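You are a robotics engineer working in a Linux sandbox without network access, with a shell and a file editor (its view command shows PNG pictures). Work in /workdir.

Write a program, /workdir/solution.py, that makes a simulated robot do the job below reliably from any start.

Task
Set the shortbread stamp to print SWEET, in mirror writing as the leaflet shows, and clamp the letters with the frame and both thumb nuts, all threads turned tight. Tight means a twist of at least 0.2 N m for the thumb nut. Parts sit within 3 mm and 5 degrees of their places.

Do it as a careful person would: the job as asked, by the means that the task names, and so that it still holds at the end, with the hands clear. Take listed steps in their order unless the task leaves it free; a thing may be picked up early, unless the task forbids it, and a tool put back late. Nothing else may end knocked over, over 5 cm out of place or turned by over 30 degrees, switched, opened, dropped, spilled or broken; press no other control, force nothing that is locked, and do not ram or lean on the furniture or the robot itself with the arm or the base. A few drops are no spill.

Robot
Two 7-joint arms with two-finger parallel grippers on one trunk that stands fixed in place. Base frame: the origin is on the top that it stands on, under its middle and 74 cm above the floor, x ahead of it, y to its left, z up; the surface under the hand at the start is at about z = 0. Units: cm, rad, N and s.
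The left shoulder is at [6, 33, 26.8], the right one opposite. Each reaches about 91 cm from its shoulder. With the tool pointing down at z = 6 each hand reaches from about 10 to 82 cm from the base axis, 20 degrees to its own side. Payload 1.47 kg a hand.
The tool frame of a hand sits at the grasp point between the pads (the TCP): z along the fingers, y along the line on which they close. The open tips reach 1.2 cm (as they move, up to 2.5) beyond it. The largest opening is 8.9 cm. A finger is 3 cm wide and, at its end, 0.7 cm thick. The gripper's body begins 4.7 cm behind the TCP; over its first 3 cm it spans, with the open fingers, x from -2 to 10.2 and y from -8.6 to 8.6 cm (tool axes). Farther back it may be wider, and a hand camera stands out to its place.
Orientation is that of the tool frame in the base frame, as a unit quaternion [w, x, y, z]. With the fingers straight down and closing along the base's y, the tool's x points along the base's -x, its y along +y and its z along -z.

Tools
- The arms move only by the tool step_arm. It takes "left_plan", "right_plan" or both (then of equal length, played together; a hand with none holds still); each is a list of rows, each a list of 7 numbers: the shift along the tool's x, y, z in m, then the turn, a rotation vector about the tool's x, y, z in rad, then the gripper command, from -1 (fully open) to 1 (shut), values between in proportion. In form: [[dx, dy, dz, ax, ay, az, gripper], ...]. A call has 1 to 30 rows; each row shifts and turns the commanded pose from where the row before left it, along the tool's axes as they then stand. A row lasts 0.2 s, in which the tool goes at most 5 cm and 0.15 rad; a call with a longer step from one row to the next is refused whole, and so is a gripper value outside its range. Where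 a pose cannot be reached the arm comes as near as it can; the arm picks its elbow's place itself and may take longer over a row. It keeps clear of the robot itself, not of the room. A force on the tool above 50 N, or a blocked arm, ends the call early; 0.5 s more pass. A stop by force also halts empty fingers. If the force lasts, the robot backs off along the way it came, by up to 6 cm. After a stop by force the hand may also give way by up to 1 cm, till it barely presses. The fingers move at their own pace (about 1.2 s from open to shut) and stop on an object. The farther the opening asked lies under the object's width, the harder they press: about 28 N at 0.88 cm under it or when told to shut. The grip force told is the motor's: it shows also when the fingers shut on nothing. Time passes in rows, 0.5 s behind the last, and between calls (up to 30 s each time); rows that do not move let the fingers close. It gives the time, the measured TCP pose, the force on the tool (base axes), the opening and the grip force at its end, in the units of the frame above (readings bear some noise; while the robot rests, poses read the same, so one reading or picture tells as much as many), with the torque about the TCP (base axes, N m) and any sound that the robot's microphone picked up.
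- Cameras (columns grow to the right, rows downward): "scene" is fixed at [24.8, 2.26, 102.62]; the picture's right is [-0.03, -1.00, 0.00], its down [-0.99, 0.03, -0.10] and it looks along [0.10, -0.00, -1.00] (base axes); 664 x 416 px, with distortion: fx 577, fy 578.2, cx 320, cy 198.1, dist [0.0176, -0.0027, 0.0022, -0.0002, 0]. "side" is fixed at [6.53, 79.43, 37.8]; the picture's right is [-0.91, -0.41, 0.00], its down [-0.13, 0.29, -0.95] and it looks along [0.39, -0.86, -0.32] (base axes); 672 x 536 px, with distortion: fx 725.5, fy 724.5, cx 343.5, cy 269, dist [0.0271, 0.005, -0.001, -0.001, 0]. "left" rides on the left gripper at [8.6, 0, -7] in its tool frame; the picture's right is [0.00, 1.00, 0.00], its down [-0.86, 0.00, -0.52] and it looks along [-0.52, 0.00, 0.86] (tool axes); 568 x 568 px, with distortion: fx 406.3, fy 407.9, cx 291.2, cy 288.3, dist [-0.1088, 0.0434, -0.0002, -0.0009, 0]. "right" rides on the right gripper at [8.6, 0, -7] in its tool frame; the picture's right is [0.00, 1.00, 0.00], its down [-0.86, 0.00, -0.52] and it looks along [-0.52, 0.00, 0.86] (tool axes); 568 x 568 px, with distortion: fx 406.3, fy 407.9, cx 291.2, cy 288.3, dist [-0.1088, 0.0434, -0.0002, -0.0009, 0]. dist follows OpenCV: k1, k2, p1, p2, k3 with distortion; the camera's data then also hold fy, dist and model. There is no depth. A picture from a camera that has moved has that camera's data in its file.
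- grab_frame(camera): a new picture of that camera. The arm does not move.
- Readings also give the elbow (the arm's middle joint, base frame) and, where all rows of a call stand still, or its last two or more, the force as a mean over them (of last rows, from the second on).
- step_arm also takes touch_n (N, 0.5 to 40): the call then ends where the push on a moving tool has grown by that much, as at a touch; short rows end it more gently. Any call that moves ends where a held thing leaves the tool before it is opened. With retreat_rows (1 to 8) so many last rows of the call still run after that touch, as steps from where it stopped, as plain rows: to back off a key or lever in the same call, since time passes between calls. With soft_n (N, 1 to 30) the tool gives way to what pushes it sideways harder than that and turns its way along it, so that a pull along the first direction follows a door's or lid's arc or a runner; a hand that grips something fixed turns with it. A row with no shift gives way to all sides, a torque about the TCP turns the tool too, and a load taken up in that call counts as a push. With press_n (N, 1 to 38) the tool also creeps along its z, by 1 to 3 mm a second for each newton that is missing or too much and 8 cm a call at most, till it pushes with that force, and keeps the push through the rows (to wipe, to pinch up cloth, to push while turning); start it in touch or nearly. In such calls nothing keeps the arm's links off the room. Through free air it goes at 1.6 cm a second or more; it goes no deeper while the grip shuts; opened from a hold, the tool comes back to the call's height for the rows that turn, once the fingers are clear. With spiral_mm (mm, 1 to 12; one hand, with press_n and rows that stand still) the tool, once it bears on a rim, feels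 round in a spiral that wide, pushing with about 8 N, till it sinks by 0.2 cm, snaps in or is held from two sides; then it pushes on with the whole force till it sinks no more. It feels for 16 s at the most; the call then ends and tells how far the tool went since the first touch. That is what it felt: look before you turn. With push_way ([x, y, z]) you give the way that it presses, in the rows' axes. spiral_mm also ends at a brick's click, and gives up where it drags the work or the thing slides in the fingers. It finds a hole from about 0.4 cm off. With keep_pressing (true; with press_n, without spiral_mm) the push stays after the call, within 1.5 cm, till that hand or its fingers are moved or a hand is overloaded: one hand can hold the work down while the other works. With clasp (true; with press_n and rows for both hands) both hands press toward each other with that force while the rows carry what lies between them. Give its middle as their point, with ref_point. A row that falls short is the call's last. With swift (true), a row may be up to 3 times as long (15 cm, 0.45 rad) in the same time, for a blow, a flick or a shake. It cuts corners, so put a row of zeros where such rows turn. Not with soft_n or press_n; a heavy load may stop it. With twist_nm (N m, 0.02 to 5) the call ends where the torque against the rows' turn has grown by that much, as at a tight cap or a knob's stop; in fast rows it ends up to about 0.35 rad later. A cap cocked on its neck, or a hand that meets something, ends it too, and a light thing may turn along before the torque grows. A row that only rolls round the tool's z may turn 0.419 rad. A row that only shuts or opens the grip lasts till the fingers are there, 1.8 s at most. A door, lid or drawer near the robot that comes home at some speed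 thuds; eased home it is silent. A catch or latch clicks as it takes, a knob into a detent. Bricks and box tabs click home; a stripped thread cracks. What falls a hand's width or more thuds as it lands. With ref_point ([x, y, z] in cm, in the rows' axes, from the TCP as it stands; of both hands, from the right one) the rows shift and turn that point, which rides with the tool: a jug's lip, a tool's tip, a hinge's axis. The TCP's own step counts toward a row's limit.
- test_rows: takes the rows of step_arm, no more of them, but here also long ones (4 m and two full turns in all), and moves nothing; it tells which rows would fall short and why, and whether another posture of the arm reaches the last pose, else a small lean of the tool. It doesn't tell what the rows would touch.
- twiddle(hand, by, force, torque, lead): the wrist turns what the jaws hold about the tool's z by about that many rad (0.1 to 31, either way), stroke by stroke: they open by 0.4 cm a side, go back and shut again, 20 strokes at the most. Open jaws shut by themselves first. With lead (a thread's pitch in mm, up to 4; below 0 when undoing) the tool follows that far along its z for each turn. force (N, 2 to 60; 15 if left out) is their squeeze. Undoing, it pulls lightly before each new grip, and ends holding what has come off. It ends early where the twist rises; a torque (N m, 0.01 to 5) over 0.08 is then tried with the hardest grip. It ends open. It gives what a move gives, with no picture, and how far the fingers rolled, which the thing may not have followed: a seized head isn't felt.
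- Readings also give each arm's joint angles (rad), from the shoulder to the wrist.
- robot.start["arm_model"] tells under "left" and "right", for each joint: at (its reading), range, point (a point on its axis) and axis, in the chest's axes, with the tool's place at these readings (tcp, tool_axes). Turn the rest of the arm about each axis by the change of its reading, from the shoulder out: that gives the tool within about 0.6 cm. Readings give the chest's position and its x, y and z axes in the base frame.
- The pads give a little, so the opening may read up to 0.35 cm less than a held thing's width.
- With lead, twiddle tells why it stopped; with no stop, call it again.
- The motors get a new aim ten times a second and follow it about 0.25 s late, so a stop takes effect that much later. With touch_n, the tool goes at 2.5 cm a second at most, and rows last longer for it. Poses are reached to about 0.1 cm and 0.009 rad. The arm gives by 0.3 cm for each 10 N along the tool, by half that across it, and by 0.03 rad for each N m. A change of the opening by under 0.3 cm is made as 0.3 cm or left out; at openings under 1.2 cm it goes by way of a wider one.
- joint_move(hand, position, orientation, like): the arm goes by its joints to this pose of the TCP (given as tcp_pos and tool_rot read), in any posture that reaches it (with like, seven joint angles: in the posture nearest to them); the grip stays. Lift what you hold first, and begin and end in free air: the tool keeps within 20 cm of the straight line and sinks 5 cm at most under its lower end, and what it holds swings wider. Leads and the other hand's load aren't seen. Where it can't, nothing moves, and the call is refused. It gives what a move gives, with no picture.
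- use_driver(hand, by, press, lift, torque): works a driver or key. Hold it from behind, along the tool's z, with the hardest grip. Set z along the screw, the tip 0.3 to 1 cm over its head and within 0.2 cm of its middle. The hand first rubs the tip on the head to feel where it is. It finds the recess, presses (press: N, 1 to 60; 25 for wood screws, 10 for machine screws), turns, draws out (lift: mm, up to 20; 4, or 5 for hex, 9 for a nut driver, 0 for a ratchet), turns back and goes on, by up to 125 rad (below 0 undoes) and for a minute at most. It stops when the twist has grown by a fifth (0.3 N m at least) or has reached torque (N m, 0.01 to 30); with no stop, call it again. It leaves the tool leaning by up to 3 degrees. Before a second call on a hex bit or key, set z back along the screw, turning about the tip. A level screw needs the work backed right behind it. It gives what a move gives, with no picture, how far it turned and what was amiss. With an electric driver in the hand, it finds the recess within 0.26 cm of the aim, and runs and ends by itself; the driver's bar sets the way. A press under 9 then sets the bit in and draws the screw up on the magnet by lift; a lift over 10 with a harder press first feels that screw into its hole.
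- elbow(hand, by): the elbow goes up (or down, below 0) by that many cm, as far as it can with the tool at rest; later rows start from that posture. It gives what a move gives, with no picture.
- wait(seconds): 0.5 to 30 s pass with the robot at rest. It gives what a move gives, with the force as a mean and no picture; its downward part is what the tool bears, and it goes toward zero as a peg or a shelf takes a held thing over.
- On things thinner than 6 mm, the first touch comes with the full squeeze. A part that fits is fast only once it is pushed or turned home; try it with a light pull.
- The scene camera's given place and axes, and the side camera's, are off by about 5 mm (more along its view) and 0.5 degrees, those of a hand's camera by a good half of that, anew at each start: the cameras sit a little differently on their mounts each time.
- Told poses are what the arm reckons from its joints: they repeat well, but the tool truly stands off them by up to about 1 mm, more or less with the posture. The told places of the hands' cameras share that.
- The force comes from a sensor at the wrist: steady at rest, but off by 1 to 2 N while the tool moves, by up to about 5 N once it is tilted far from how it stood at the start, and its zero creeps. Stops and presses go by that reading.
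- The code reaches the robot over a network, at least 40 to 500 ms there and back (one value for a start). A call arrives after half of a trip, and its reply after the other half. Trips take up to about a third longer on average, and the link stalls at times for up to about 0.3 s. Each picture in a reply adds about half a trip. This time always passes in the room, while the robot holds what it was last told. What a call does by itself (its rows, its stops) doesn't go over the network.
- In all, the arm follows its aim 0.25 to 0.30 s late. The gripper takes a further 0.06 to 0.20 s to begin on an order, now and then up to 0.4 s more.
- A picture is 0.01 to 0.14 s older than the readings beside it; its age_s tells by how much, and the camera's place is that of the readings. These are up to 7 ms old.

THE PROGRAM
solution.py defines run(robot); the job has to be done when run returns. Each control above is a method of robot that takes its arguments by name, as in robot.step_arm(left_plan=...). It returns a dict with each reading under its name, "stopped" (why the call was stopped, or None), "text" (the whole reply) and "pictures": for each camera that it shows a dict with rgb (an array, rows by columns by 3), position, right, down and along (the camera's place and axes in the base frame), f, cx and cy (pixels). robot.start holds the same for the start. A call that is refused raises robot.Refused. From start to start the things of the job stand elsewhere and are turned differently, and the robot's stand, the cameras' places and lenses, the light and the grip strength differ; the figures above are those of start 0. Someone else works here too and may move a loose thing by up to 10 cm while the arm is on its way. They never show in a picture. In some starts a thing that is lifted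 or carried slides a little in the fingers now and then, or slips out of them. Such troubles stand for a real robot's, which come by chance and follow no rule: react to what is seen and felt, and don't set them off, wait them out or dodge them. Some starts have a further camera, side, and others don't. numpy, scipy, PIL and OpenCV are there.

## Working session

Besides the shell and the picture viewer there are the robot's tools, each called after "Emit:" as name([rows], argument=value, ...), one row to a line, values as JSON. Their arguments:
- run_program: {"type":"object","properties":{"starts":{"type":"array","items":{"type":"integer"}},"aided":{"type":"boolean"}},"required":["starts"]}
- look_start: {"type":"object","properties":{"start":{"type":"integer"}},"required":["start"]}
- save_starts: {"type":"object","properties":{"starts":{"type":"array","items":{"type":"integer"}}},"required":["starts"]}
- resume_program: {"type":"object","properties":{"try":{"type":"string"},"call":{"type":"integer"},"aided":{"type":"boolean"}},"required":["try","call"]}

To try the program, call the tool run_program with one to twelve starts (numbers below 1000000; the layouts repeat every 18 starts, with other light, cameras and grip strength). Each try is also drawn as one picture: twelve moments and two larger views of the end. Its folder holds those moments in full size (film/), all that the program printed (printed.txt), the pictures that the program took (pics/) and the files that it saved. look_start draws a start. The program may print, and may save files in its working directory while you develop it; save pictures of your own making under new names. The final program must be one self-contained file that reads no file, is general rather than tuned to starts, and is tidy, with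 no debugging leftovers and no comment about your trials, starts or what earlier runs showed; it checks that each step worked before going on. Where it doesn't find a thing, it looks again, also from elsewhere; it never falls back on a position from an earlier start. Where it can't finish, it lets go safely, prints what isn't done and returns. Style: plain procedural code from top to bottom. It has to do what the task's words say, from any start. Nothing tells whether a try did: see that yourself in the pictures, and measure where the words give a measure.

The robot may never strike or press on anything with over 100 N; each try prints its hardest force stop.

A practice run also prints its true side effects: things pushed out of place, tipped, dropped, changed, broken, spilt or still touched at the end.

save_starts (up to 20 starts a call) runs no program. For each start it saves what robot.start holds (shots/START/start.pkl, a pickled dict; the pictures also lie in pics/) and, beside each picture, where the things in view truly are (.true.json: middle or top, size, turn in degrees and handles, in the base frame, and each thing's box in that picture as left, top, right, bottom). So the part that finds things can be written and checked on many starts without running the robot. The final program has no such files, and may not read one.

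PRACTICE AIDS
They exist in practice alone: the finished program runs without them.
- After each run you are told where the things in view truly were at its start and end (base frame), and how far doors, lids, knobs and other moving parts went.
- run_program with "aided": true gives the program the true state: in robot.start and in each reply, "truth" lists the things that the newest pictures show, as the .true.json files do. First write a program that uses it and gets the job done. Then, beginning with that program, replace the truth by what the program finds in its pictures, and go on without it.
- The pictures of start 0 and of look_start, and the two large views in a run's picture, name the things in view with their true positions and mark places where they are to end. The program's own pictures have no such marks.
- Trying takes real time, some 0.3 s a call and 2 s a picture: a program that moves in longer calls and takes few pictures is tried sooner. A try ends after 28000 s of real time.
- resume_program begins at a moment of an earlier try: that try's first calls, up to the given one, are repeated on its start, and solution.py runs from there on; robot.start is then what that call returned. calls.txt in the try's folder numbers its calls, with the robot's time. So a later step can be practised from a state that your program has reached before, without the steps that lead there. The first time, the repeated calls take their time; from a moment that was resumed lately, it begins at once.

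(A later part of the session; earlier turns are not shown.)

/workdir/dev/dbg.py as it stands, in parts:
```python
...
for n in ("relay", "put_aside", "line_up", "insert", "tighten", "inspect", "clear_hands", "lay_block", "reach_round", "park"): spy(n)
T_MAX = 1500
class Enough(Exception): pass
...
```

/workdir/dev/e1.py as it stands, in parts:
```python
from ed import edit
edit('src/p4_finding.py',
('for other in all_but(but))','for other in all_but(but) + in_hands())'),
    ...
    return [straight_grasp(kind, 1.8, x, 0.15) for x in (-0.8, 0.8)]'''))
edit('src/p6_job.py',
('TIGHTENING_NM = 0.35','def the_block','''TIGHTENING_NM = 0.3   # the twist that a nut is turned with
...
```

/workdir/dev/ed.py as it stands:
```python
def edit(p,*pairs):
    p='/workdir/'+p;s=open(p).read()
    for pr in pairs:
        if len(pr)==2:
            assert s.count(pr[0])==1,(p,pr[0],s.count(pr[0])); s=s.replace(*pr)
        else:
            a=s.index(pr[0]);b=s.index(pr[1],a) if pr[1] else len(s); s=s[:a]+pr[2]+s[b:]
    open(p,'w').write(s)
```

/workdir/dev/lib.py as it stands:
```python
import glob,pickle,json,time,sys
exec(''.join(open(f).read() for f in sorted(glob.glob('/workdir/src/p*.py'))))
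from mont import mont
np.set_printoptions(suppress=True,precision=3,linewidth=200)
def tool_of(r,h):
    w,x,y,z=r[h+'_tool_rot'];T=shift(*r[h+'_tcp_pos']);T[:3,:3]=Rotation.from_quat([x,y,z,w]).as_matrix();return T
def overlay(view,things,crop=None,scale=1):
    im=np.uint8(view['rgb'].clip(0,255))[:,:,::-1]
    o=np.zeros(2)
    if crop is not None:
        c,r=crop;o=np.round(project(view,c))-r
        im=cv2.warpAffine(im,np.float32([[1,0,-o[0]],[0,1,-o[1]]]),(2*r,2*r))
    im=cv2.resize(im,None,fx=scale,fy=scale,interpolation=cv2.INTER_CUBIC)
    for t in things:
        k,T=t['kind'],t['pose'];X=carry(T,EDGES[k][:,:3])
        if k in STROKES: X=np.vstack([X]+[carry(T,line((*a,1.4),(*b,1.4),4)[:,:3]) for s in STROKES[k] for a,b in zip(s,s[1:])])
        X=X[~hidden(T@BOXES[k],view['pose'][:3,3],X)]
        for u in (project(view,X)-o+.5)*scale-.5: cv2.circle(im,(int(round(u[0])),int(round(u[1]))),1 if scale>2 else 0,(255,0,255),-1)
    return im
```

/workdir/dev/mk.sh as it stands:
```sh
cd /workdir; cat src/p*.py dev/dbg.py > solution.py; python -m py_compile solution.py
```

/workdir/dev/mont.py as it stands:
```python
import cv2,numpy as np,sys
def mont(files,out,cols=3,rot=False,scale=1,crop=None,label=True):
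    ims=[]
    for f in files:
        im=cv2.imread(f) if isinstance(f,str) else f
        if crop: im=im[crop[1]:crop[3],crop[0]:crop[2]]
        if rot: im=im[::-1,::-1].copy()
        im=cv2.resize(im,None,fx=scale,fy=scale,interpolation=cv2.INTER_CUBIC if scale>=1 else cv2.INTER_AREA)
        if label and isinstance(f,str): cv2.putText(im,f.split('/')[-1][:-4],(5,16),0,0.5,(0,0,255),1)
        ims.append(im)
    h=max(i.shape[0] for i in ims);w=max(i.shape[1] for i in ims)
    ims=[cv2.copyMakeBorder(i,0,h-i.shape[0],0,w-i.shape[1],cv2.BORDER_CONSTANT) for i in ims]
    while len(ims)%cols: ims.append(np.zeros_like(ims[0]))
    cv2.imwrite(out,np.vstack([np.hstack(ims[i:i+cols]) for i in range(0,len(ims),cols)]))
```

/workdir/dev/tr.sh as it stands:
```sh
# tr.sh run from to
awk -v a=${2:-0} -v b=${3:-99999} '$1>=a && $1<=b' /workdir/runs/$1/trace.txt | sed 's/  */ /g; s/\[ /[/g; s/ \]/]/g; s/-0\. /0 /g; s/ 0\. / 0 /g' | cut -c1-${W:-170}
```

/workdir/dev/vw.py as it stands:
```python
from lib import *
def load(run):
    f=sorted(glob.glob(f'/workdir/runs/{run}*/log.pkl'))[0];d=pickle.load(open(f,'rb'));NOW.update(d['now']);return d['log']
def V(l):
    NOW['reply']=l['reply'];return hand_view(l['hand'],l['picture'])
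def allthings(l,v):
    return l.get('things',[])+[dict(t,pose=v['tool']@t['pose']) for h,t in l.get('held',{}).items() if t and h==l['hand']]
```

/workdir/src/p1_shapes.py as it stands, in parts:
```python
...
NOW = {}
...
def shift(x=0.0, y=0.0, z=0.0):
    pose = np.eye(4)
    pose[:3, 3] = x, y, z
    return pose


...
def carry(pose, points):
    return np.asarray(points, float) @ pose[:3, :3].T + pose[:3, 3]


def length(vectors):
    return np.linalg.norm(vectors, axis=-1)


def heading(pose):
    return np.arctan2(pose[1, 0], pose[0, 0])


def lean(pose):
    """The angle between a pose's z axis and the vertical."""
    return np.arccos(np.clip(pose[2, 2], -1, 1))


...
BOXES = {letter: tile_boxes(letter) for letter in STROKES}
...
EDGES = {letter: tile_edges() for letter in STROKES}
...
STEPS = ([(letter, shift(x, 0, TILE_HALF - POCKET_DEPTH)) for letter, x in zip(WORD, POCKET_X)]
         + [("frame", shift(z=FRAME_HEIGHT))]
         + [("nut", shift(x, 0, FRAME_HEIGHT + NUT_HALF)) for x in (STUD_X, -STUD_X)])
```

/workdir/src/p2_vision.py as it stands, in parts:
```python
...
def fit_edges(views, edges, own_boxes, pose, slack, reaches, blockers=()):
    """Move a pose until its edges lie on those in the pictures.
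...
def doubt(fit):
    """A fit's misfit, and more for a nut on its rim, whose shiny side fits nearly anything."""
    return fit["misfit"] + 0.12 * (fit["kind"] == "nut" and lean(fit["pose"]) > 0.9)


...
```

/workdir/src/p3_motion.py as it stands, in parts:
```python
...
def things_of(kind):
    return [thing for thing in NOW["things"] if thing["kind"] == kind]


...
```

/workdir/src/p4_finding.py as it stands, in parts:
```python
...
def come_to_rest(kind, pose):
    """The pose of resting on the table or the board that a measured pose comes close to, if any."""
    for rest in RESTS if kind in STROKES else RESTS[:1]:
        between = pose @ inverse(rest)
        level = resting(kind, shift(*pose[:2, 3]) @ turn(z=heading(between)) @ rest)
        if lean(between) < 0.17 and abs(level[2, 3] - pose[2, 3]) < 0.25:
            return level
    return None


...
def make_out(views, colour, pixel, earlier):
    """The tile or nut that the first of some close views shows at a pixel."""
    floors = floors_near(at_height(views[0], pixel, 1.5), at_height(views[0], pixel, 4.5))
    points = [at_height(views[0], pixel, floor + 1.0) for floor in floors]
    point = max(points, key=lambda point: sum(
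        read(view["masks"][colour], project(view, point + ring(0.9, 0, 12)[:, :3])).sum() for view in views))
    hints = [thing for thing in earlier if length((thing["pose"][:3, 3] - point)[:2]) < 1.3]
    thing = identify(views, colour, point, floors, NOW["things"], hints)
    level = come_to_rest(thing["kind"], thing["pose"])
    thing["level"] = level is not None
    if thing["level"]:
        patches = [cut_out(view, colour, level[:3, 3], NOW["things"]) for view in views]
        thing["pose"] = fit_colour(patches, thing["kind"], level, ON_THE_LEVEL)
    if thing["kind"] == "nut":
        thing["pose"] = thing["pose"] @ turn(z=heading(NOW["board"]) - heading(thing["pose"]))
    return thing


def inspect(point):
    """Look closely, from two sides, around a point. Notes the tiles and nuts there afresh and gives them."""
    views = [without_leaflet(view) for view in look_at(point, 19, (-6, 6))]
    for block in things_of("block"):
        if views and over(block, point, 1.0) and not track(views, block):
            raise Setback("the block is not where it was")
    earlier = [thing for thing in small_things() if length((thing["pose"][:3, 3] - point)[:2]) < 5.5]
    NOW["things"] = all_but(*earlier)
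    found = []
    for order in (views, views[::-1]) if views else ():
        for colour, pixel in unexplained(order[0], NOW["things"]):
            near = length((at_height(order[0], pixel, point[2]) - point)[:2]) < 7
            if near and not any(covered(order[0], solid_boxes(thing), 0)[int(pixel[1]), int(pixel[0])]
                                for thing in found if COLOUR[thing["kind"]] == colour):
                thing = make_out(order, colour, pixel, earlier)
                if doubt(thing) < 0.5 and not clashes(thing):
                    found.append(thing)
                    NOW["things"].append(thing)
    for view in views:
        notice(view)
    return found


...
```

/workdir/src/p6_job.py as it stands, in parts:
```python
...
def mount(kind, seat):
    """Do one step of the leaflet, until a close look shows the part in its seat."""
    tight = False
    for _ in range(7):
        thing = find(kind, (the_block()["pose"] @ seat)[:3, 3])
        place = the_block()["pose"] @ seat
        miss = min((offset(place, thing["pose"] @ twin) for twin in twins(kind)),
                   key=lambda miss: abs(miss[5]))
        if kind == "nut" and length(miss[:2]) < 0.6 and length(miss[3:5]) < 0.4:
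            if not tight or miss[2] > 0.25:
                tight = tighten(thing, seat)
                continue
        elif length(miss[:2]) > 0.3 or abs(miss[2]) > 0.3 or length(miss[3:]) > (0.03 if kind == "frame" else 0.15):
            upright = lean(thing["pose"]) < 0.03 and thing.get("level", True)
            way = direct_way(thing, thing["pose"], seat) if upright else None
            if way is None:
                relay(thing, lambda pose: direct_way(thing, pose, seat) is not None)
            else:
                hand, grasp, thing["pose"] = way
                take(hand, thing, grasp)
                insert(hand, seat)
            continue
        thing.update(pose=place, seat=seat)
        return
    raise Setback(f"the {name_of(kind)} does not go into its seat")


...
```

View /workdir/dev/m1.png

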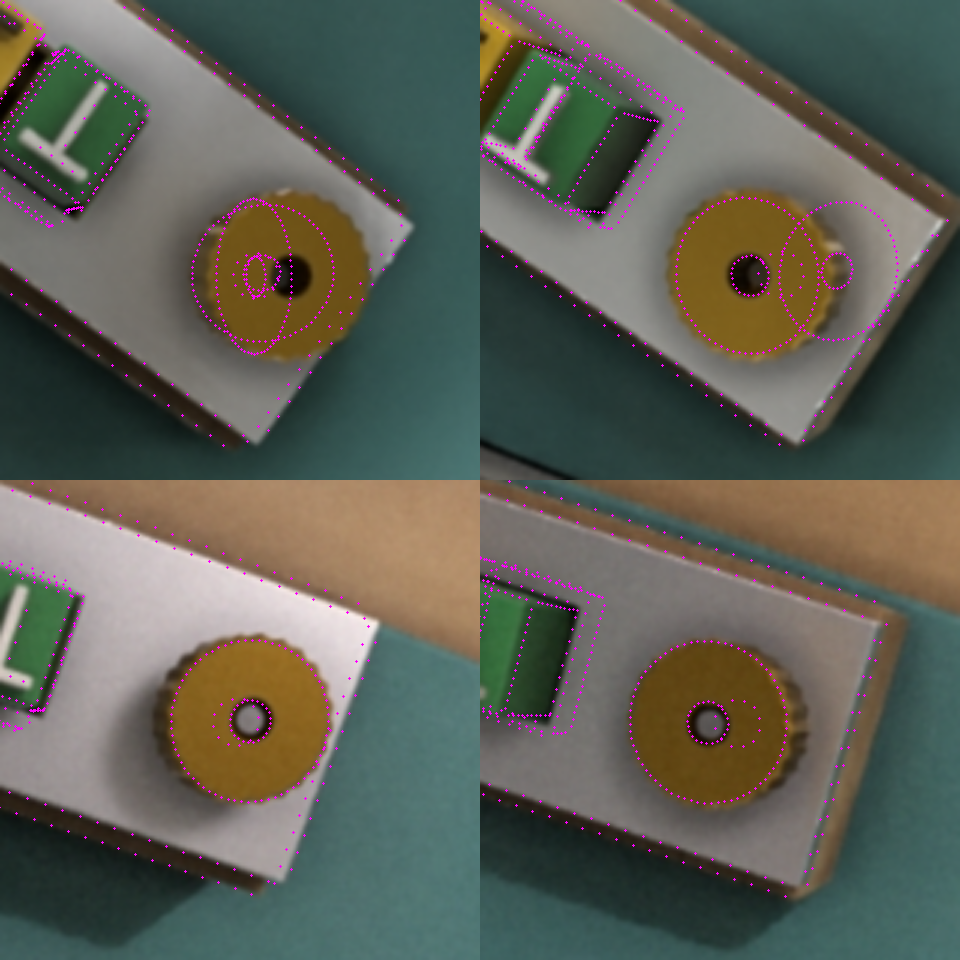

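```bash
cd /workdir/dev && cat > e2.py <<'E'
from ed import edit
edit('src/p2_vision.py',
('''and more for a nut on its rim, whose shiny side fits nearly anything."""
    return fit["misfit"] + 0.12 * (fit["kind"] == "nut" and lean(fit["pose"]) > 0.9)''','''and more for a tilted nut, whose shiny side fits nearly anything."""
    return fit["misfit"] + 0.08 * lean(fit["pose"]) * (fit["kind"] == "nut")'''))
edit('src/p4_finding.py',
('''    level = come_to_rest(thing["kind"], thing["pose"])
    thing["level"]''','''    if thing["kind"] == "nut":
        slack, level = (0.2, 0.2, 0.2, 0.15, 0.15, 1e-5), shift(*thing["pose"][:3, 3])
        finer, share, _ = max((fit_edges(views, EDGES["nut"], BOXES["nut"], pose, slack, (6, 4, 3, 2, 2))
                               for pose in (thing["pose"], level)), key=lambda fit: fit[2])
        thing["pose"] = finer if share > 0.5 and lean(thing["pose"]) < 0.9 else thing["pose"]
    level = come_to_rest(thing["kind"], thing["pose"])
    thing["level"]'''),
('''    found = []
''','''    earlier += [{"kind": kind, "pose": block["pose"] @ seat @ shift(z=0.5)}
                for block in things_of("block") for kind, seat in STEPS if kind == "nut"]
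    found = []
'''))
E
python e2.py; cat > t12.py <<'E'
# replay all inspects against truth
from vw import *
import lib
NAME={'red':'S','blue':'W','yellow':'E','green':'T','orange':'A','purple':'L','thumb':'nut'}
R={}
for run in sys.argv[1:]:
  L=load(run);i=0;seen=[]
  while i<len(L)-1:
    if not L[i]['tag'].endswith('find/inspect'): i+=1;continue
    views=[V(L[i]),V(L[i+1])];NOW['things']=[dict(t) for t in L[i]['things']];NOW['held']=L[i]['held']
    pt=sum(carry(v['tool'],(8.6-.39*19,0,.92*19-7)) for v in views)/2;tr=[t for t in L[i]['truth']+L[i+1]['truth'] if t['name'].split()[0] in NAME];i+=2
    if any(length(pt-s)<.5 for s in seen): continue
    seen.append(pt);lib.look_at=lambda *a:views
    try: found=lib.inspect(pt)
    except Setback as e: print(run,i-2,e);continue
    for f in found:
        t=min(tr,key=lambda t:length(t['centre']-f['pose'][:3,3]));d=f['pose'][:3,3]-t['centre'];dl=np.degrees(lean(f['pose']))-t['tilt']
        m=180 if f['kind']=='S' else 360;dy=0 if f['kind']=='nut' or t['tilt']>20 else (np.degrees(heading(f['pose']))-t['yaw']+m/2)%m-m/2
        if NAME[t['name'].split()[0]]!=f['kind'] or length(d)>.22 or abs(dl)>5 or abs(dy)>3: print(run,i-2,f['kind'],t['name'],t['centre'],t['tilt'],d.round(2),round(dl),round(dy),round(f['misfit'],2),flush=True)
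        R.setdefault((f['kind']=='nut',f['level']),[]).append(np.r_[d,dl,dy])
    for t in tr:
        if length((t['centre']-pt)[:2])<5.5 and min(length(t['centre']-x['pose'][:3,3]) for x in NOW['things'])>.5: print(run,i-2,'MISSED',t['name'],t['centre'])
for k,v in R.items(): print(k,len(v),np.mean(v,0).round(2),np.std(v,0).round(2))
E
export OMP_NUM_THREADS=1; python t12.py 014_start0 014_start1 014_start2 > o1.txt 2>&1 & python t12.py 014_start3 014_start6 014_start16 > o2.txt 2>&1; wait; cat o1.txt o2.txt
```

```text
(False, True) 28 [-0.   -0.01  0.    0.   -0.16] [0.04 0.03 0.   0.   0.57]
(False, False) 13 [-0.04  0.    0.07  1.98 -0.09] [0.04 0.04 0.09 1.24 0.54]
(True, True) 6 [-0.01 -0.01 -0.05  0.    0.  ] [0.06 0.03 0.   0.   0.  ]
(True, False) 6 [-0.02 -0.    0.06  2.48  0.  ] [0.03 0.05 0.05 1.3  0.  ]
014_start3 34 W blue letter tile [39.0, 47.9, 1.4] 0 [-0.03  0.04  0.27] 2 -1 0.18
(False, True) 24 [-0.    0.01  0.    0.   -0.1 ] [0.04 0.03 0.   0.   0.58]
(False, False) 16 [-0.02  0.02  0.09  1.4   0.29] [0.04 0.05 0.08 0.63 0.76]
(True, False) 5 [-0.   -0.01 -0.03  0.74  0.  ] [0.04 0.05 0.06 2.63 0.  ]
(True, True) 5 [ 0.01 -0.01 -0.05  0.    0.  ] [0.02 0.03 0.   0.   0.  ]
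```

```bash
cd /workdir/dev && cat > e3.py <<'E'
from ed import edit
edit('src/p4_finding.py',('abs(level[2, 3] - pose[2, 3]) < 0.25','abs(level[2, 3] - pose[2, 3]) < 0.4'))
edit('src/p6_job.py',('abs(miss[2]) > 0.3 or','abs(miss[2]) > 0.42 or'))
edit('dev/dbg.py',('T_MAX = 1500','T_MAX = 1900'))
E
python e3.py; sh mk.sh
```

```text
(no output)
```

Emit:
run_program(starts=[4,5,7,8,9,10,11,12,13,14,15,17], aided=true)

```text
start 4: the program ran to its end; ended at 1901 s after 876 calls; force stops 0; side effects: stamp block is still touched; stamp nut0 is still touched; picture: runs/015_start4/film.png
truly, at the start (base frame, cm): stamp block middle [42.5, 19.5, 2.8], turned -90.0 degrees; red letter tile middle [32.0, 35.9, 1.4], turned -100.0 degrees; blue letter tile middle [45.1, 47.9, 2.2], turned -54.0 degrees; yellow letter tile middle [33.7, 31.5, 1.4], turned -81.0 degrees; yellow letter tile middle [35.7, 24.6, 1.4], turned 99.0 degrees; green letter tile middle [48.2, 34.0, 2.2], turned -23.0 degrees; letter frame middle [49.6, -2.1, 2.3], turned -90.0 degrees; thumb nut middle [40.4, -11.8, 1.4], turned 159.0 degrees; thumb nut middle [48.6, 10.8, 1.4], turned -142.0 degrees; orange letter tile middle [41.1, 48.5, 2.2], turned -90.0 degrees; purple letter tile middle [49.6, 42.9, 2.2], turned 0.0 degrees; stamp leaflet middle [63.1, 19.4, 13.3], turned -90.0 degrees; teal work board middle [45.5, 19.4, 1.0], turned -90.0 degrees
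truly, at the end (base frame, cm): stamp block middle [42.1, 19.3, 2.8], turned -92.0 degrees; red letter tile middle [42.0, 15.3, 3.8], turned -92.0 degrees; blue letter tile middle [42.0, 17.4, 3.8], turned -92.0 degrees; yellow letter tile middle [42.1, 21.2, 3.8], turned -92.0 degrees; yellow letter tile middle [42.0, 19.2, 3.8], turned -92.0 degrees; green letter tile middle [42.1, 23.1, 3.8], turned -92.0 degrees; letter frame middle [42.0, 19.3, 3.5], turned -92.0 degrees; thumb nut middle [42.3, 27.1, 4.8], turned -3.0 degrees; thumb nut middle [41.9, 11.5, 4.2], turned -151.0 degrees; teal work board middle [45.5, 19.5, 1.0], turned -90.0 degrees; purple letter tile middle [49.6, 42.9, 2.2], turned 0.0 degrees; stamp leaflet middle [63.1, 19.4, 13.3], turned -90.0 degrees; orange letter tile middle [41.2, 48.5, 2.2], turned -90.0 degrees
Looking again: the S tile has moved.
Looking again: something is in the way on the block.
Looking again: the fingers did not shut on the nut as they should.
dev: enough

start 5: the program ran to its end; ended at 1903 s after 1136 calls; force stops 0; side effects: none; picture: runs/015_start5/film.png
truly, at the start (base frame, cm): stamp block middle [42.0, 16.9, 2.8], turned 28.0 degrees; red letter tile middle [45.0, 37.1, 2.2], turned 171.0 degrees; blue letter tile middle [47.8, 52.2, 2.2], turned -52.0 degrees; yellow letter tile middle [47.8, 27.6, 2.2], turned 6.0 degrees; yellow letter tile middle [38.2, 44.3, 2.2], turned 165.0 degrees; green letter tile middle [32.5, 31.9, 1.4], turned 48.0 degrees; letter frame middle [49.5, -1.5, 2.3], turned -90.0 degrees; thumb nut middle [42.6, -4.6, 1.4], turned 16.0 degrees; thumb nut middle [37.4, -14.6, 0.6], turned 116.0 degrees; teal work board middle [45.3, 20.0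, 1.0], turned -90.0 degrees; stamp leaflet middle [62.9, 20.0, 13.3], turned -90.0 degrees; orange letter tile middle [40.8, 49.0, 2.2], turned -90.0 degrees; purple letter tile middle [49.3, 43.5, 2.2], turned 0.0 degrees
truly, at the end (base frame, cm): stamp block middle [40.3, 15.8, 2.8], turned 91.0 degrees; red letter tile middle [40.4, 11.8, 3.8], turned 91.0 degrees; blue letter tile middle [40.4, 13.8, 3.8], turned -89.0 degrees; yellow letter tile middle [40.3, 15.7, 3.8], turned -89.0 degrees; yellow letter tile middle [40.2, 17.7, 3.8], turned -89.0 degrees; green letter tile middle [40.2, 19.6, 3.8], turned -88.0 degrees; letter frame middle [40.3, 15.8, 3.5], turned -88.0 degrees; thumb nut middle [40.5, 8.0, 4.2], turned 12.0 degrees; thumb nut middle [40.1, 23.6, 4.7], turned -65.0 degrees; teal work board middle [45.3, 20.0, 1.0], turned -90.0 degrees; stamp leaflet middle [63.7, 20.6, 13.3], turned -91.0 degrees; purple letter tile middle [49.3, 43.5, 2.2], turned 0.0 degrees; orange letter tile middle [40.8, 49.0, 2.2], turned -90.0 degrees
Looking again: the fingers did not shut on the nut as they should.
Looking again: the nut does not go into its seat.
dev: enough

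start 7: the program ran to its end; ended at 1900 s after 1069 calls; force stops 0; side effects: stamp block is still touched; picture: runs/015_start7/film.png
truly, at the start (base frame, cm): stamp block middle [36.0, 15.3, 2.7], turned 27.0 degrees; red letter tile middle [30.5, 39.9, 1.4], turned 174.0 degrees; blue letter tile middle [52.7, 43.2, 2.2], turned -105.0 degrees; yellow letter tile middle [35.9, 50.7, 1.4], turned 2.0 degrees; yellow letter tile middle [47.8, 49.7, 1.4], turned 170.0 degrees; green letter tile middle [30.0, 29.3, 1.4], turned -166.0 degrees; letter frame middle [49.5, -6.5, 2.3], turned -90.0 degrees; thumb nut middle [44.4, -7.0, 1.4], turned -80.0 degrees; thumb nut middle [49.5, 11.8, 1.4], turned 137.0 degrees; orange letter tile middle [40.8, 44.0, 2.2], turned -90.0 degrees; purple letter tile middle [49.3, 38.5, 2.2], turned 0.0 degrees; teal work board middle [45.3, 15.0, 1.0], turned -90.0 degrees; stamp leaflet middle [62.9, 15.0, 13.3], turned -90.0 degrees
truly, at the end (base frame, cm): stamp block middle [40.5, 10.8, 2.8], turned -92.0 degrees; red letter tile middle [40.4, 6.9, 3.8], turned 88.0 degrees; blue letter tile middle [40.4, 8.9, 3.8], turned -92.0 degrees; yellow letter tile middle [40.5, 12.7, 3.8], turned -92.0 degrees; yellow letter tile middle [40.4, 10.8, 3.8], turned -92.0 degrees; green letter tile middle [40.6, 14.7, 3.8], turned -92.0 degrees; letter frame middle [40.4, 10.9, 3.5], turned -92.0 degrees; thumb nut middle [40.2, 3.0, 4.2], turned -88.0 degrees; thumb nut middle [40.7, 18.6, 4.7], turned 107.0 degrees; teal work board middle [45.3, 15.0, 1.0], turned -90.0 degrees; stamp leaflet middle [63.0, 15.1, 13.3], turned -90.0 degrees; purple letter tile middle [49.3, 38.5, 2.2], turned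 0.0 degrees; orange letter tile middle [40.8, 44.0, 2.2], turned -90.0 degrees
Looking again: the fingers did not shut on the nut as they should.
dev: enough

start 8: the program ran to its end; ended at 1907 s after 755 calls; force stops 0; side effects: none; picture: runs/015_start8/film.png
truly, at the start (base frame, cm): stamp block middle [36.2, 11.2, 2.7], turned 5.0 degrees; red letter tile middle [34.2, 24.9, 1.4], turned -124.0 degrees; blue letter tile middle [34.2, 47.2, 1.4], turned -113.0 degrees; yellow letter tile middle [49.9, 49.2, 2.2], turned 5.0 degrees; yellow letter tile middle [41.1, 21.8, 2.2], turned -160.0 degrees; green letter tile middle [32.3, 30.6, 1.4], turned -160.0 degrees; letter frame middle [49.5, -1.5, 2.3], turned -90.0 degrees; thumb nut middle [45.8, 19.7, 1.4], turned -40.0 degrees; thumb nut middle [43.2, -11.7, 1.4], turned -166.0 degrees; orange letter tile middle [40.8, 49.0, 2.2], turned -90.0 degrees; purple letter tile middle [49.3, 43.5, 2.2], turned 0.0 degrees; stamp leaflet middle [62.9, 20.0, 13.3], turned -90.0 degrees; teal work board middle [45.3, 20.0, 1.0], turned -90.0 degrees
truly, at the end (base frame, cm): stamp block middle [32.8, 10.0, 2.0], turned -97.0 degrees; red letter tile middle [32.3, 6.1, 3.0], turned -97.0 degrees; blue letter tile middle [32.6, 8.0, 3.0], turned -97.0 degrees; yellow letter tile middle [33.1, 11.9, 3.0], turned -97.0 degrees; yellow letter tile middle [32.8, 10.0, 3.0], turned -97.0 degrees; green letter tile middle [33.3, 13.9, 3.0], turned -97.0 degrees; letter frame middle [32.8, 10.1, 2.7], turned -97.0 degrees; thumb nut middle [33.8, 17.7, 4.0], turned -116.0 degrees; thumb nut middle [31.8, 2.3, 3.4], turned -160.0 degrees; teal work board middle [45.3, 20.0, 1.0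], turned -90.0 degrees; stamp leaflet middle [63.1, 19.9, 13.3], turned -90.0 degrees; purple letter tile middle [49.3, 43.5, 2.2], turned 0.0 degrees; orange letter tile middle [40.8, 49.0, 2.2], turned -90.0 degrees
Looking again: the fingers met something on their way down.
Looking again: the fingers did not shut on the nut as they should.
dev: enough

start 9: the program ran to its end; ended at 712 s after 310 calls; force stops 0; side effects: none; picture: runs/015_start9/film.png
truly, at the start (base frame, cm): stamp block middle [37.3, 15.0, 2.8], turned -90.0 degrees; red letter tile middle [33.6, 27.7, 2.2], turned 20.0 degrees; blue letter tile middle [35.9, 47.5, 2.2], turned -16.0 degrees; yellow letter tile middle [41.5, 45.7, 2.2], turned 77.0 degrees; yellow letter tile middle [30.1, 17.6, 0.8], turned 2.0 degrees; green letter tile middle [44.3, 16.3, 2.2], turned 85.0 degrees; letter frame middle [44.5, -6.5, 2.3], turned -90.0 degrees; thumb nut middle [39.9, -19.8, 0.6], turned 17.0 degrees; thumb nut middle [33.7, -18.6, 1.1], turned -11.0 degrees; stamp leaflet middle [57.9, 15.0, 13.3], turned -90.0 degrees; purple letter tile middle [44.3, 38.5, 2.2], turned 0.0 degrees; teal work board middle [40.3, 15.0, 1.0], turned -90.0 degrees; orange letter tile middle [35.8, 44.0, 2.2], turned -90.0 degrees
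truly, at the end (base frame, cm): stamp block middle [37.4, 15.0, 2.8], turned -90.0 degrees; red letter tile middle [37.4, 11.0, 3.8], turned 90.0 degrees; blue letter tile middle [37.4, 13.0, 3.8], turned -90.0 degrees; yellow letter tile middle [37.4, 16.9, 3.8], turned -90.0 degrees; yellow letter tile middle [37.4, 14.9, 3.8], turned -90.0 degrees; green letter tile middle [37.3, 18.9, 3.8], turned -89.0 degrees; letter frame middle [44.5, -6.5, 2.3], turned -90.0 degrees; thumb nut middle [39.9, -19.8, 0.6], turned 17.0 degrees; thumb nut middle [33.7, -18.6, 1.1], turned -11.0 degrees; teal work board middle [40.3, 15.0, 1.0], turned -90.0 degrees; stamp leaflet middle [58.2, 15.3, 13.3], turned -91.0 degrees; orange letter tile middle [35.6, 43.5, 2.2], turned -68.0 degrees; purple letter tile middle [44.3, 38.5, 2.2], turned 0.0 degrees
Looking again: the fingers did not shut on the frame as they should.
Looking again: the frame has moved.
Looking again: the fingers did not shut on the frame as they should.
dev: enough

start 10: the program ran to its end; ended at 1901 s after 1020 calls; force stops 0; side effects: none; picture: runs/015_start10/film.png
truly, at the start (base frame, cm): stamp block middle [39.9, 14.7, 2.8], turned -9.0 degrees; red letter tile middle [48.6, 26.9, 2.2], turned -150.0 degrees; blue letter tile middle [45.2, 46.3, 2.2], turned 14.0 degrees; yellow letter tile middle [30.4, 28.7, 1.4], turned 57.0 degrees; yellow letter tile middle [34.1, 21.1, 0.8], turned 176.0 degrees; green letter tile middle [38.6, 54.7, 1.4], turned 2.0 degrees; letter frame middle [49.5, -1.5, 2.3], turned -90.0 degrees; thumb nut middle [42.4, -4.6, 1.4], turned 116.0 degrees; thumb nut middle [37.3, 4.7, 1.4], turned -110.0 degrees; purple letter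 tile middle [49.3, 43.5, 2.2], turned 0.0 degrees; orange letter tile middle [40.8, 49.0, 2.2], turned -90.0 degrees; stamp leaflet middle [62.9, 20.0, 13.3], turned -90.0 degrees; teal work board middle [45.3, 20.0, 1.0], turned -90.0 degrees
truly, at the end (base frame, cm): stamp block middle [40.8, 17.9, 2.8], turned 89.0 degrees; red letter tile middle [40.8, 14.0, 3.8], turned -91.0 degrees; blue letter tile middle [40.8, 16.0, 3.8], turned -91.0 degrees; yellow letter tile middle [40.9, 19.8, 3.8], turned -91.0 degrees; yellow letter tile middle [40.8, 17.9, 3.8], turned -91.0 degrees; green letter tile middle [40.9, 21.8, 3.8], turned -91.0 degrees; letter frame middle [40.8, 17.9, 3.5], turned -91.0 degrees; thumb nut middle [41.0, 25.7, 4.7], turned 127.0 degrees; thumb nut middle [40.7, 10.1, 4.2], turned -122.0 degrees; teal work board middle [45.3, 20.0, 1.0], turned -90.0 degrees; purple letter tile middle [49.3, 43.5, 2.2], turned 0.0 degrees; stamp leaflet middle [62.9, 20.0, 13.3], turned -90.0 degrees; orange letter tile middle [40.8, 49.1, 2.2], turned -90.0 degrees
Looking again: the fingers did not shut on the nut as they should.
dev: enough

start 11: the program ran to its end; ended at 649 s after 253 calls; force stops 0; side effects: stamp e2 is still touched; picture: runs/015_start11/film.png
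truly, at the start (base frame, cm): stamp block middle [38.3, 8.4, 2.8], turned -1.0 degrees; red letter tile middle [45.3, 23.1, 2.2], turned 58.0 degrees; blue letter tile middle [31.3, 42.1, 1.4], turned 129.0 degrees; yellow letter tile middle [57.9, 38.2, 0.8], turned 61.0 degrees; yellow letter tile middle [34.8, 22.7, 0.8], turned 142.0 degrees; green letter tile middle [30.6, 23.2, 1.4], turned -89.0 degrees; letter frame middle [49.5, -11.5, 2.3], turned -90.0 degrees; thumb nut middle [41.1, -16.4, 1.4], turned 7.0 degrees; thumb nut middle [38.4, -24.9, 0.6], turned 158.0 degrees; teal work board middle [45.3, 10.0, 1.0], turned -90.0 degrees; purple letter tile middle [49.3, 33.5, 2.2], turned 0.0 degrees; orange letter tile middle [40.8, 39.0, 2.2], turned -90.0 degrees; stamp leaflet middle [62.9, 10.0, 13.3], turned -90.0 degrees
truly, at the end (base frame, cm): stamp block middle [40.3, 5.9, 2.8], turned 90.0 degrees; red letter tile middle [40.4, 2.0, 3.8], turned 90.0 degrees; blue letter tile middle [40.4, 4.0, 3.8], turned -90.0 degrees; yellow letter tile middle [57.9, 38.2, 0.8], turned 61.0 degrees; yellow letter tile middle [34.7, 22.5, 0.8], turned 22.0 degrees; green letter tile middle [30.6, 23.2, 1.4], turned -89.0 degrees; letter frame middle [49.5, -11.5, 2.3], turned -90.0 degrees; thumb nut middle [41.1, -16.4, 1.4], turned 7.0 degrees; thumb nut middle [38.4, -24.9, 0.6], turned 158.0 degrees; teal work board middle [45.3, 10.0, 1.0], turned -90.0 degrees; orange letter tile middle [40.8, 39.0, 2.2], turned -90.0 degrees; purple letter tile middle [49.3, 33.5, 2.2], turned 0.0 degrees; stamp leaflet middle [62.9, 10.0, 13.3], turned -90.0 degrees
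Looking again: the S tile has moved.
Looking again: the fingers did not shut on the E tile as they should.
Looking again: the fingers did not shut on the E tile as they should.
Looking again: the fingers did not shut on the E tile as they should.
dev: enough

start 12: the program ran to its end; ended at 1901 s after 1070 calls; force stops 1, the hardest at 63 N; side effects: stamp block is still touched; picture: runs/015_start12/film.png
truly, at the start (base frame, cm): stamp block middle [36.5, 7.9, 2.7], turned -18.0 degrees; red letter tile middle [31.2, 16.9, 1.4], turned 10.0 degrees; blue letter tile middle [42.0, 34.1, 2.2], turned 51.0 degrees; yellow letter tile middle [50.7, 52.1, 1.4], turned 172.0 degrees; yellow letter tile middle [33.1, 24.2, 1.4], turned -54.0 degrees; green letter tile middle [45.4, 28.0, 2.2], turned -136.0 degrees; letter frame middle [49.7, -8.3, 2.3], turned -90.0 degrees; thumb nut middle [43.0, -15.7, 1.4], turned 171.0 degrees; thumb nut middle [41.0, -10.4, 1.4], turned 129.0 degrees; orange letter tile middle [41.4, 42.2, 2.2], turned -90.0 degrees; purple letter tile middle [49.9, 36.7, 2.2], turned 0.0 degrees; teal work board middle [45.7, 13.2, 1.0], turned -90.0 degrees; stamp leaflet middle [63.3, 13.1, 13.3], turned -90.0 degrees
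truly, at the end (base frame, cm): stamp block middle [44.9, 10.7, 2.8], turned 92.0 degrees; red letter tile middle [45.0, 6.8, 3.8], turned 92.0 degrees; blue letter tile middle [45.0, 8.7, 3.8], turned -88.0 degrees; yellow letter tile middle [44.9, 12.6, 3.8], turned -88.0 degrees; yellow letter tile middle [44.9, 10.7, 3.8], turned -88.0 degrees; green letter tile middle [44.8, 14.6, 3.8], turned -88.0 degrees; letter frame middle [44.9, 10.7, 3.5], turned -88.0 degrees; thumb nut middle [44.6, 18.4, 4.7], turned 88.0 degrees; thumb nut middle [45.1, 2.9, 4.2], turned 130.0 degrees; teal work board middle [45.7, 13.2, 1.0], turned -90.0 degrees; stamp leaflet middle [63.6, 13.3, 13.3], turned -91.0 degrees; purple letter tile middle [49.9, 36.7, 2.2], turned 0.0 degrees; orange letter tile middle [41.4, 42.2, 2.2], turned -90.0 degrees
Looking again: the block is not where it was.
Looking again: the block is not where it was.
dev: enough

start 13: the program ran to its end; ended at 338 s after 147 calls; force stops 0; side effects: none; picture: runs/015_start13/film.png
truly, at the start (base frame, cm): stamp block middle [40.0, 11.2, 2.8], turned -172.0 degrees; red letter tile middle [36.2, 34.0, 1.4], turned 13.0 degrees; blue letter tile middle [36.2, 48.4, 1.4], turned 155.0 degrees; yellow letter tile middle [35.8, 26.8, 0.8], turned 10.0 degrees; yellow letter tile middle [30.5, 19.0, 1.4], turned -111.0 degrees; green letter tile middle [49.6, 54.2, 1.4], turned 58.0 degrees; letter frame middle [49.8, -7.3, 2.3], turned -90.0 degrees; thumb nut middle [44.7, -8.4, 1.4], turned -109.0 degrees; thumb nut middle [40.9, -0.1, 1.4], turned 100.0 degrees; stamp leaflet middle [63.2, 14.2, 13.3], turned -90.0 degrees; teal work board middle [45.6, 14.3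, 1.0], turned -90.0 degrees; orange letter tile middle [41.1, 43.3, 2.2], turned -90.0 degrees; purple letter tile middle [49.6, 37.7, 2.2], turned 0.0 degrees
truly, at the end (base frame, cm): stamp block middle [44.6, 16.3, 2.8], turned 90.0 degrees; red letter tile middle [52.4, 10.8, 1.6], turned 33.0 degrees; blue letter tile middle [36.2, 48.4, 1.4], turned 155.0 degrees; yellow letter tile middle [35.8, 26.8, 0.8], turned 10.0 degrees; yellow letter tile middle [30.5, 19.0, 1.4], turned -111.0 degrees; green letter tile middle [49.6, 54.2, 1.4], turned 58.0 degrees; letter frame middle [49.8, -7.3, 2.3], turned -90.0 degrees; thumb nut middle [44.7, -8.4, 1.4], turned -109.0 degrees; thumb nut middle [40.9, -0.1, 1.4], turned 100.0 degrees; stamp leaflet middle [63.2, 14.2, 13.3], turned -90.0 degrees; teal work board middle [45.6, 14.3, 1.0], turned -90.0 degrees; purple letter tile middle [49.6, 37.7, 2.2], turned 0.0 degrees; orange letter tile middle [41.1, 43.3, 2.2], turned -90.0 degrees
Looking again: the S tile slipped out of the fingers.
Looking again: no S tile is to be seen.
Looking again: no S tile is to be seen.
dev: enough

start 14: the program ran to its end; ended at 0 s after 0 calls; force stops 0; side effects: none; picture: runs/015_start14/film.png
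truly, at the start (base frame, cm): stamp block middle [30.8, 18.4, 2.5], turned -85.0 degrees; red letter tile middle [27.5, 39.2, 1.4], turned -140.0 degrees; blue letter tile middle [41.0, 50.6, 2.2], turned -132.0 degrees; yellow letter tile middle [27.4, 43.8, 1.4], turned -126.0 degrees; yellow letter tile middle [28.7, 41.4, 0.8], turned 174.0 degrees; green letter tile middle [38.7, 24.1, 2.2], turned -126.0 degrees; letter frame middle [44.5, -1.5, 2.3], turned -90.0 degrees; thumb nut middle [37.9, 13.6, 1.4], turned 129.0 degrees; thumb nut middle [39.4, 5.4, 1.4], turned -172.0 degrees; stamp leaflet middle [57.9, 20.0, 13.3], turned -90.0 degrees; teal work board middle [40.3, 20.0, 1.0], turned -90.0 degrees
truly, at the end (base frame, cm): stamp block middle [30.8, 18.4, 2.5], turned -85.0 degrees; red letter tile middle [27.5, 39.2, 1.4], turned -140.0 degrees; blue letter tile middle [41.0, 50.6, 2.2], turned -132.0 degrees; yellow letter tile middle [27.4, 43.8, 1.4], turned -126.0 degrees; yellow letter tile middle [28.7, 41.4, 0.8], turned 174.0 degrees; green letter tile middle [38.7, 24.1, 2.2], turned -126.0 degrees; letter frame middle [44.5, -1.5, 2.3], turned -90.0 degrees; thumb nut middle [37.9, 13.6, 1.4], turned 129.0 degrees; thumb nut middle [39.4, 5.4, 1.4], turned -172.0 degrees; stamp leaflet middle [57.9, 20.0, 13.3], turned -90.0 degrees; teal work board middle [40.3, 20.0, 1.0], turned -90.0 degrees
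Looking again: the left hand finds no free way.
Looking again: the left hand finds no free way.
Looking again: the left hand finds no free way.
Looking again: the left hand finds no free way.
Looking again: the left hand finds no free way.
Looking again: the left hand finds no free way.
Looking again: the left hand finds no free way.
Looking again: the left hand finds no free way.
Not done: S tile, W tile, E tile, E tile, T tile, frame, nut, nut.

start 15: the program ran to its end; ended at 1901 s after 995 calls; force stops 0; side effects: stamp block is still touched; stamp nut1 is still touched; picture: runs/015_start15/film.png
truly, at the start (base frame, cm): stamp block middle [36.1, 7.9, 2.6], turned 1.0 degrees; red letter tile middle [30.8, 25.2, 1.4], turned -73.0 degrees; blue letter tile middle [43.5, 45.6, 1.4], turned -109.0 degrees; yellow letter tile middle [41.8, 19.8, 2.2], turned 19.0 degrees; yellow letter tile middle [36.2, 44.9, 1.4], turned -78.0 degrees; green letter tile middle [35.9, 19.8, 1.7], turned 53.0 degrees; letter frame middle [50.3, -13.3, 2.3], turned -89.0 degrees; thumb nut middle [43.6, -5.4, 1.4], turned 110.0 degrees; thumb nut middle [37.4, -19.0, 1.0], turned -23.0 degrees; orange letter tile middle [40.7, 37.0, 2.2], turned -89.0 degrees; purple letter tile middle [49.3, 31.7, 2.2], turned 1.0 degrees; teal work board middle [45.7, 8.1, 1.0], turned -89.0 degrees; stamp leaflet middle [63.4, 8.4, 13.3], turned -89.0 degrees
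truly, at the end (base frame, cm): stamp block middle [33.0, 3.7, 2.0], turned 83.0 degrees; red letter tile middle [32.6, -0.2, 3.0], turned -97.0 degrees; blue letter tile middle [32.8, 1.8, 3.0], turned -96.0 degrees; yellow letter tile middle [33.0, 3.7, 3.0], turned -96.0 degrees; yellow letter tile middle [33.3, 5.6, 3.0], turned -97.0 degrees; green letter tile middle [33.5, 7.6, 3.0], turned -96.0 degrees; letter frame middle [33.1, 3.7, 2.7], turned -97.0 degrees; thumb nut middle [32.1, -4.0, 3.4], turned 88.0 degrees; thumb nut middle [34.0, 11.5, 4.0], turned -101.0 degrees; teal work board middle [45.7, 8.1, 1.0], turned -89.0 degrees; purple letter tile middle [49.3, 31.7, 2.2], turned 1.0 degrees; orange letter tile middle [40.7, 37.0, 2.2], turned -89.0 degrees; stamp leaflet middle [63.4, 8.4, 13.3], turned -89.0 degrees
dev: enough

start 17: the program ran to its end; ended at 1901 s after 860 calls; force stops 0; side effects: stamp block is still touched; picture: runs/015_start17/film.png
truly, at the start (base frame, cm): stamp block middle [38.9, -19.8, 2.8], turned 22.0 degrees; red letter tile middle [50.4, -5.1, 2.2], turned -108.0 degrees; blue letter tile middle [45.9, -6.3, 2.2], turned 153.0 degrees; yellow letter tile middle [41.6, 14.9, 1.4], turned 172.0 degrees; yellow letter tile middle [46.0, -1.4, 2.2], turned 153.0 degrees; green letter tile middle [51.3, 10.2, 2.2], turned 169.0 degrees; letter frame middle [49.5, -41.5, 2.3], turned -90.0 degrees; thumb nut middle [36.0, -41.0, 0.9], turned 109.0 degrees; thumb nut middle [40.8, -53.9, 1.0], turned 17.0 degrees; purple letter tile middle [49.3, 3.5, 2.2], turned 0.0 degrees; orange letter tile middle [40.8, 9.0, 2.2], turned -90.0 degrees; teal work board middle [45.3, -20.0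, 1.0], turned -90.0 degrees; stamp leaflet middle [62.9, -20.0, 13.3], turned -90.0 degrees
truly, at the end (base frame, cm): stamp block middle [40.1, -21.4, 2.8], turned -89.0 degrees; red letter tile middle [40.2, -25.3, 3.8], turned -89.0 degrees; blue letter tile middle [40.1, -23.4, 3.8], turned -89.0 degrees; yellow letter tile middle [40.0, -19.5, 3.8], turned -89.0 degrees; yellow letter tile middle [40.1, -21.4, 3.8], turned -89.0 degrees; green letter tile middle [40.0, -17.5, 3.8], turned -89.0 degrees; letter frame middle [40.1, -21.3, 3.5], turned -89.0 degrees; thumb nut middle [40.3, -29.2, 4.2], turned 71.0 degrees; thumb nut middle [39.9, -13.6, 4.7], turned 0.0 degrees; teal work board middle [45.3, -20.0, 1.0], turned -90.0 degrees; purple letter tile middle [49.3, 3.5, 2.2], turned 0.0 degrees; orange letter tile middle [40.8, 9.0, 2.2], turned -90.0 degrees; stamp leaflet middle [63.4, -20.3, 13.3], turned -89.0 degrees
Looking again: the nut has moved.
dev: enough
```

```bash
cd /workdir; tail -qn1 runs/015*/trace.txt | tr '\n' ';'
```

```text
1900.9 real 3761 cpu 188;648.5 real 906 cpu 131;1901.2 real 3822 cpu 189;338.2 real 510 cpu 64;0.0 real 1 cpu 1;1901.1 real 4068 cpu 175;1900.5 real 3530 cpu 215;1901.0 real 3482 cpu 209;1903.3 real 3756 cpu 199;1900.2 real 3935 cpu 177;1906.8 real 3775 cpu 182;711.8 real 1021 cpu 131;
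```

```bash
cd /workdir && W=130 sh dev/tr.sh 015_start7 | grep -v "track.*True" | awk '/take . *.* nut/{p=1} p' | cut -c1-130 | head -64
```

```text
575.3 take right nut gap 2.52 24.4 [0. 0 2.22] q7 -2.527
581.5 check_hold #50 [-0.03 0 -0.02 -0.04 0.44 0.]
588.1 feel_in True [0.03 -0.01 0.01 0.04 0.21 -0.07]
588.1 > ['insert'] step_arm pressed
610.0 find #52 nut [40.3 3.1 4.8 -90. 1.8] 0.06 False [0.15 -0.05 0.58]
640.8 sight #53 [-0.13 0.08 0 0. 0 0.]
646.8 roll True -0.54 [40.14 3.22 7.12] [0.4 0.3 -0.3] 0.0 -2.815 3.08 0.0
655.2 roll True 4.9 [40.11 3.21 7.06] [0.3 0.8 -0.2] 0.0 1.789 2.57 24.0
659.6 roll True -4.64 [40.1 3.21 7.11] [0.4 0.4 -0.3] 0.0 -2.574 3.04 0.1
667.5 roll True 4.9 [40.12 3.2 7.06] [0.2 -2.1 -0.2] -0.02 2.026 2.45 22.8
672.0 roll True -4.88 [40.11 3.29 7.1] [0.5 0.4 -0.4] 0.0 -2.534 3.08 0.1
680.0 roll True 4.9 [40.14 3.21 7.09] [0.4 0.9 -0.3] -0.01 2.047 2.52 23.6
684.5 roll True -4.9 [40.11 3.21 7.12] [0. 0.5 -0.5] -0.01 -2.534 3.13 0.1
693.0 roll True 4.9 [40.17 3.2 7.12] [-0.2 1.1 -0.4] 0.0 2.063 2.57 25.9
697.4 roll True -4.91 [40.19 3.14 7.19] [0.3 0.4 -0.3] 0.0 -2.546 3.16 0.0
706.0 roll True 4.9 [40.17 3.22 7.08] [0.2 0.4 -0.4] -0.02 2.047 2.57 25.3
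711.2 roll True -4.9 [40.16 3.15 7.13] [0.4 0.4 -0.4] 0.0 -2.557 3.13 0.0
718.7 roll True 4.9 [40.18 3.17 7.1] [0. 0.4 -0.3] -0.03 2.044 2.45 23.2
723.5 roll True -4.89 [40.18 3.2 7.18] [0.3 0.5 -0.4] 0.0 -2.531 3.08 0.1
724.7 > ['tighten'] step_arm stopped in row 1 (right hand): the held thing left the tool
726.5 SETBACK tighten the fingers did not shut on the nut as they should
787.8 survey #58 block [40.2 10.8 3.2 -89.8 1.5] 0.00; L [49.5 38.4 2.2 -0.7 0.] 0.04; A [40.9 43.9 2.2 -90.9 0.] 0.09; nut [49.7 
808.5 inspect_plate #60 block [40.22 10.85 3.21 -89.75 0.31]
815.5 find #62 nut [40.3 3.1 4.3 -90. 0.8] 0.11 False [0.02 0.02 0.07]
844.5 sight #63 [-0.12 0.04 0 0. 0 0.]
851.2 roll True -0.54 [40.16 3.12 6.64] [0.5 0.4 -0.4] 0.0 -2.82 3.13 0.1
858.7 roll True 4.9 [40.06 3.16 6.58] [-0.3 2.6 -0.4] 0.04 1.751 2.45 23.6
862.9 roll True -4.6 [40.05 3.18 6.62] [0.2 0.3 -0.5] 0.0 -2.538 3.08 0.1
865.5 > ['roll'] step_arm stopped in row 3 (right hand): the torque grew by the amount asked
866.8 roll False 4.9 [40.17 3.13 6.62] [1.1 1.1 -0.5] -0.09 -2.22 2.45 22.8
875.0 roll True 1.7 [40.07 3.15 6.59] [-0.4 0.5 -0.3] 0.09 -0.627 2.57 24.7
878.5 roll True -2.22 [40.09 3.09 6.62] [0.2 0.4 -0.7] 0.0 -2.712 3.04 0.1
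881.1 > ['roll'] step_arm stopped in row 2 (right hand): the torque grew by the amount asked
882.0 roll False 4.9 [40.12 3.18 6.65] [0.8 0.9 -0.5] 0.05 -2.705 2.45 23.3
882.0 > ['roll'] step_arm stopped in row 3 (right hand): the torque grew by the amount asked
883.2 roll False 1.7 [40.11 3.18 6.64] [0.6 0.5 -0.5] 0.04 -2.665 2.48 23.4
885.4 roll True -0.19 [40.1 3.2 6.66] [0.4 0.4 -0.5] 0.0 -2.834 3.08 0.2
887.9 > ['roll'] step_arm stopped in row 3 (right hand): the torque grew by the amount asked
889.0 roll False 4.9 [40.13 3.2 6.65] [0.5 0.9 -0.5] 0.02 -2.693 2.45 22.0
889.0 > ['roll'] step_arm stopped in row 3 (right hand): the torque grew by the amount asked
890.2 roll False 1.7 [40.14 3.2 6.65] [0.2 0.8 -0.5] 0.04 -2.632 2.48 27.9
892.3 roll True -0.22 [40.1 3.23 6.66] [0.2 0.5 -0.4] 0.0 -2.841 3.08 0.0
895.0 > ['roll'] step_arm stopped in row 3 (right hand): the torque grew by the amount asked
896.1 roll False 4.9 [40.15 3.19 6.65] [0.3 0.3 -0.2] 0.06 -2.649 2.45 22.2
896.1 > ['roll'] step_arm stopped in row 2 (right hand): the torque grew by the amount asked
897.2 roll False 1.7 [40.15 3.2 6.65] [0.4 1. -0.5] 0.05 -2.63 2.48 27.4
899.5 roll True -0.22 [40.13 3.24 6.67] [0. 0.4 -0.5] 0.0 -2.836 3.08 0.0
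902.3 > ['roll'] step_arm stopped in row 3 (right hand): the torque grew by the amount asked
903.5 roll False 4.9 [40.16 3.21 6.68] [0.7 0.5 -0.4] 0.07 -2.642 2.45 23.1
903.5 > ['roll'] step_arm stopped in row 3 (right hand): the torque grew by the amount asked
904.6 roll False 1.7 [40.15 3.21 6.68] [0.5 0.4 -0.4] 0.04 -2.604 2.48 22.7
906.6 roll True -0.25 [40.17 3.17 6.66] [0.4 0.5 -0.7] 0.0 -2.838 3.08 0.1
909.2 > ['roll'] step_arm stopped in row 3 (right hand): the torque grew by the amount asked
910.4 roll False 4.9 [40.19 3.22 6.67] [0.9 0.2 -0.3] 0.05 -2.632 2.45 21.7
918.1 roll True 1.7 [40.13 3.18 6.64] [-0.5 -0.2 -0.5] 0.0 -1.028 2.52 28.0
920.9 roll True -1.82 [40.16 3.22 6.61] [-0.1 0.5 -0.7] 0.0 -2.752 3.13 0.1
923.4 > ['roll'] step_arm stopped in row 2 (right hand): the torque grew by the amount asked
924.5 roll False 4.9 [40.15 3.23 6.65] [0.2 0.1 -0.3] 0.04 -2.627 2.45 23.5
924.5 > ['roll'] step_arm stopped in row 3 (right hand): the torque grew by the amount asked
925.6 roll False 1.7 [40.17 3.24 6.65] [0.4 0.4 -0.1] 0.03 -2.599 2.48 23.9
927.9 roll True -0.25 [40.18 3.24 6.66] [0.2 0.2 -0.5] 0.01 -2.833 3.08 0.2
930.4 > ['roll'] step_arm stopped in row 3 (right hand): the torque grew by the amount asked
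931.6 roll False 4.9 [40.2 3.25 6.65] [0.3 0.9 -0.3] 0.04 -2.599 2.45 21.7
931.6 > ['roll'] step_arm stopped in row 3 (right hand): the torque grew by the amount asked
```

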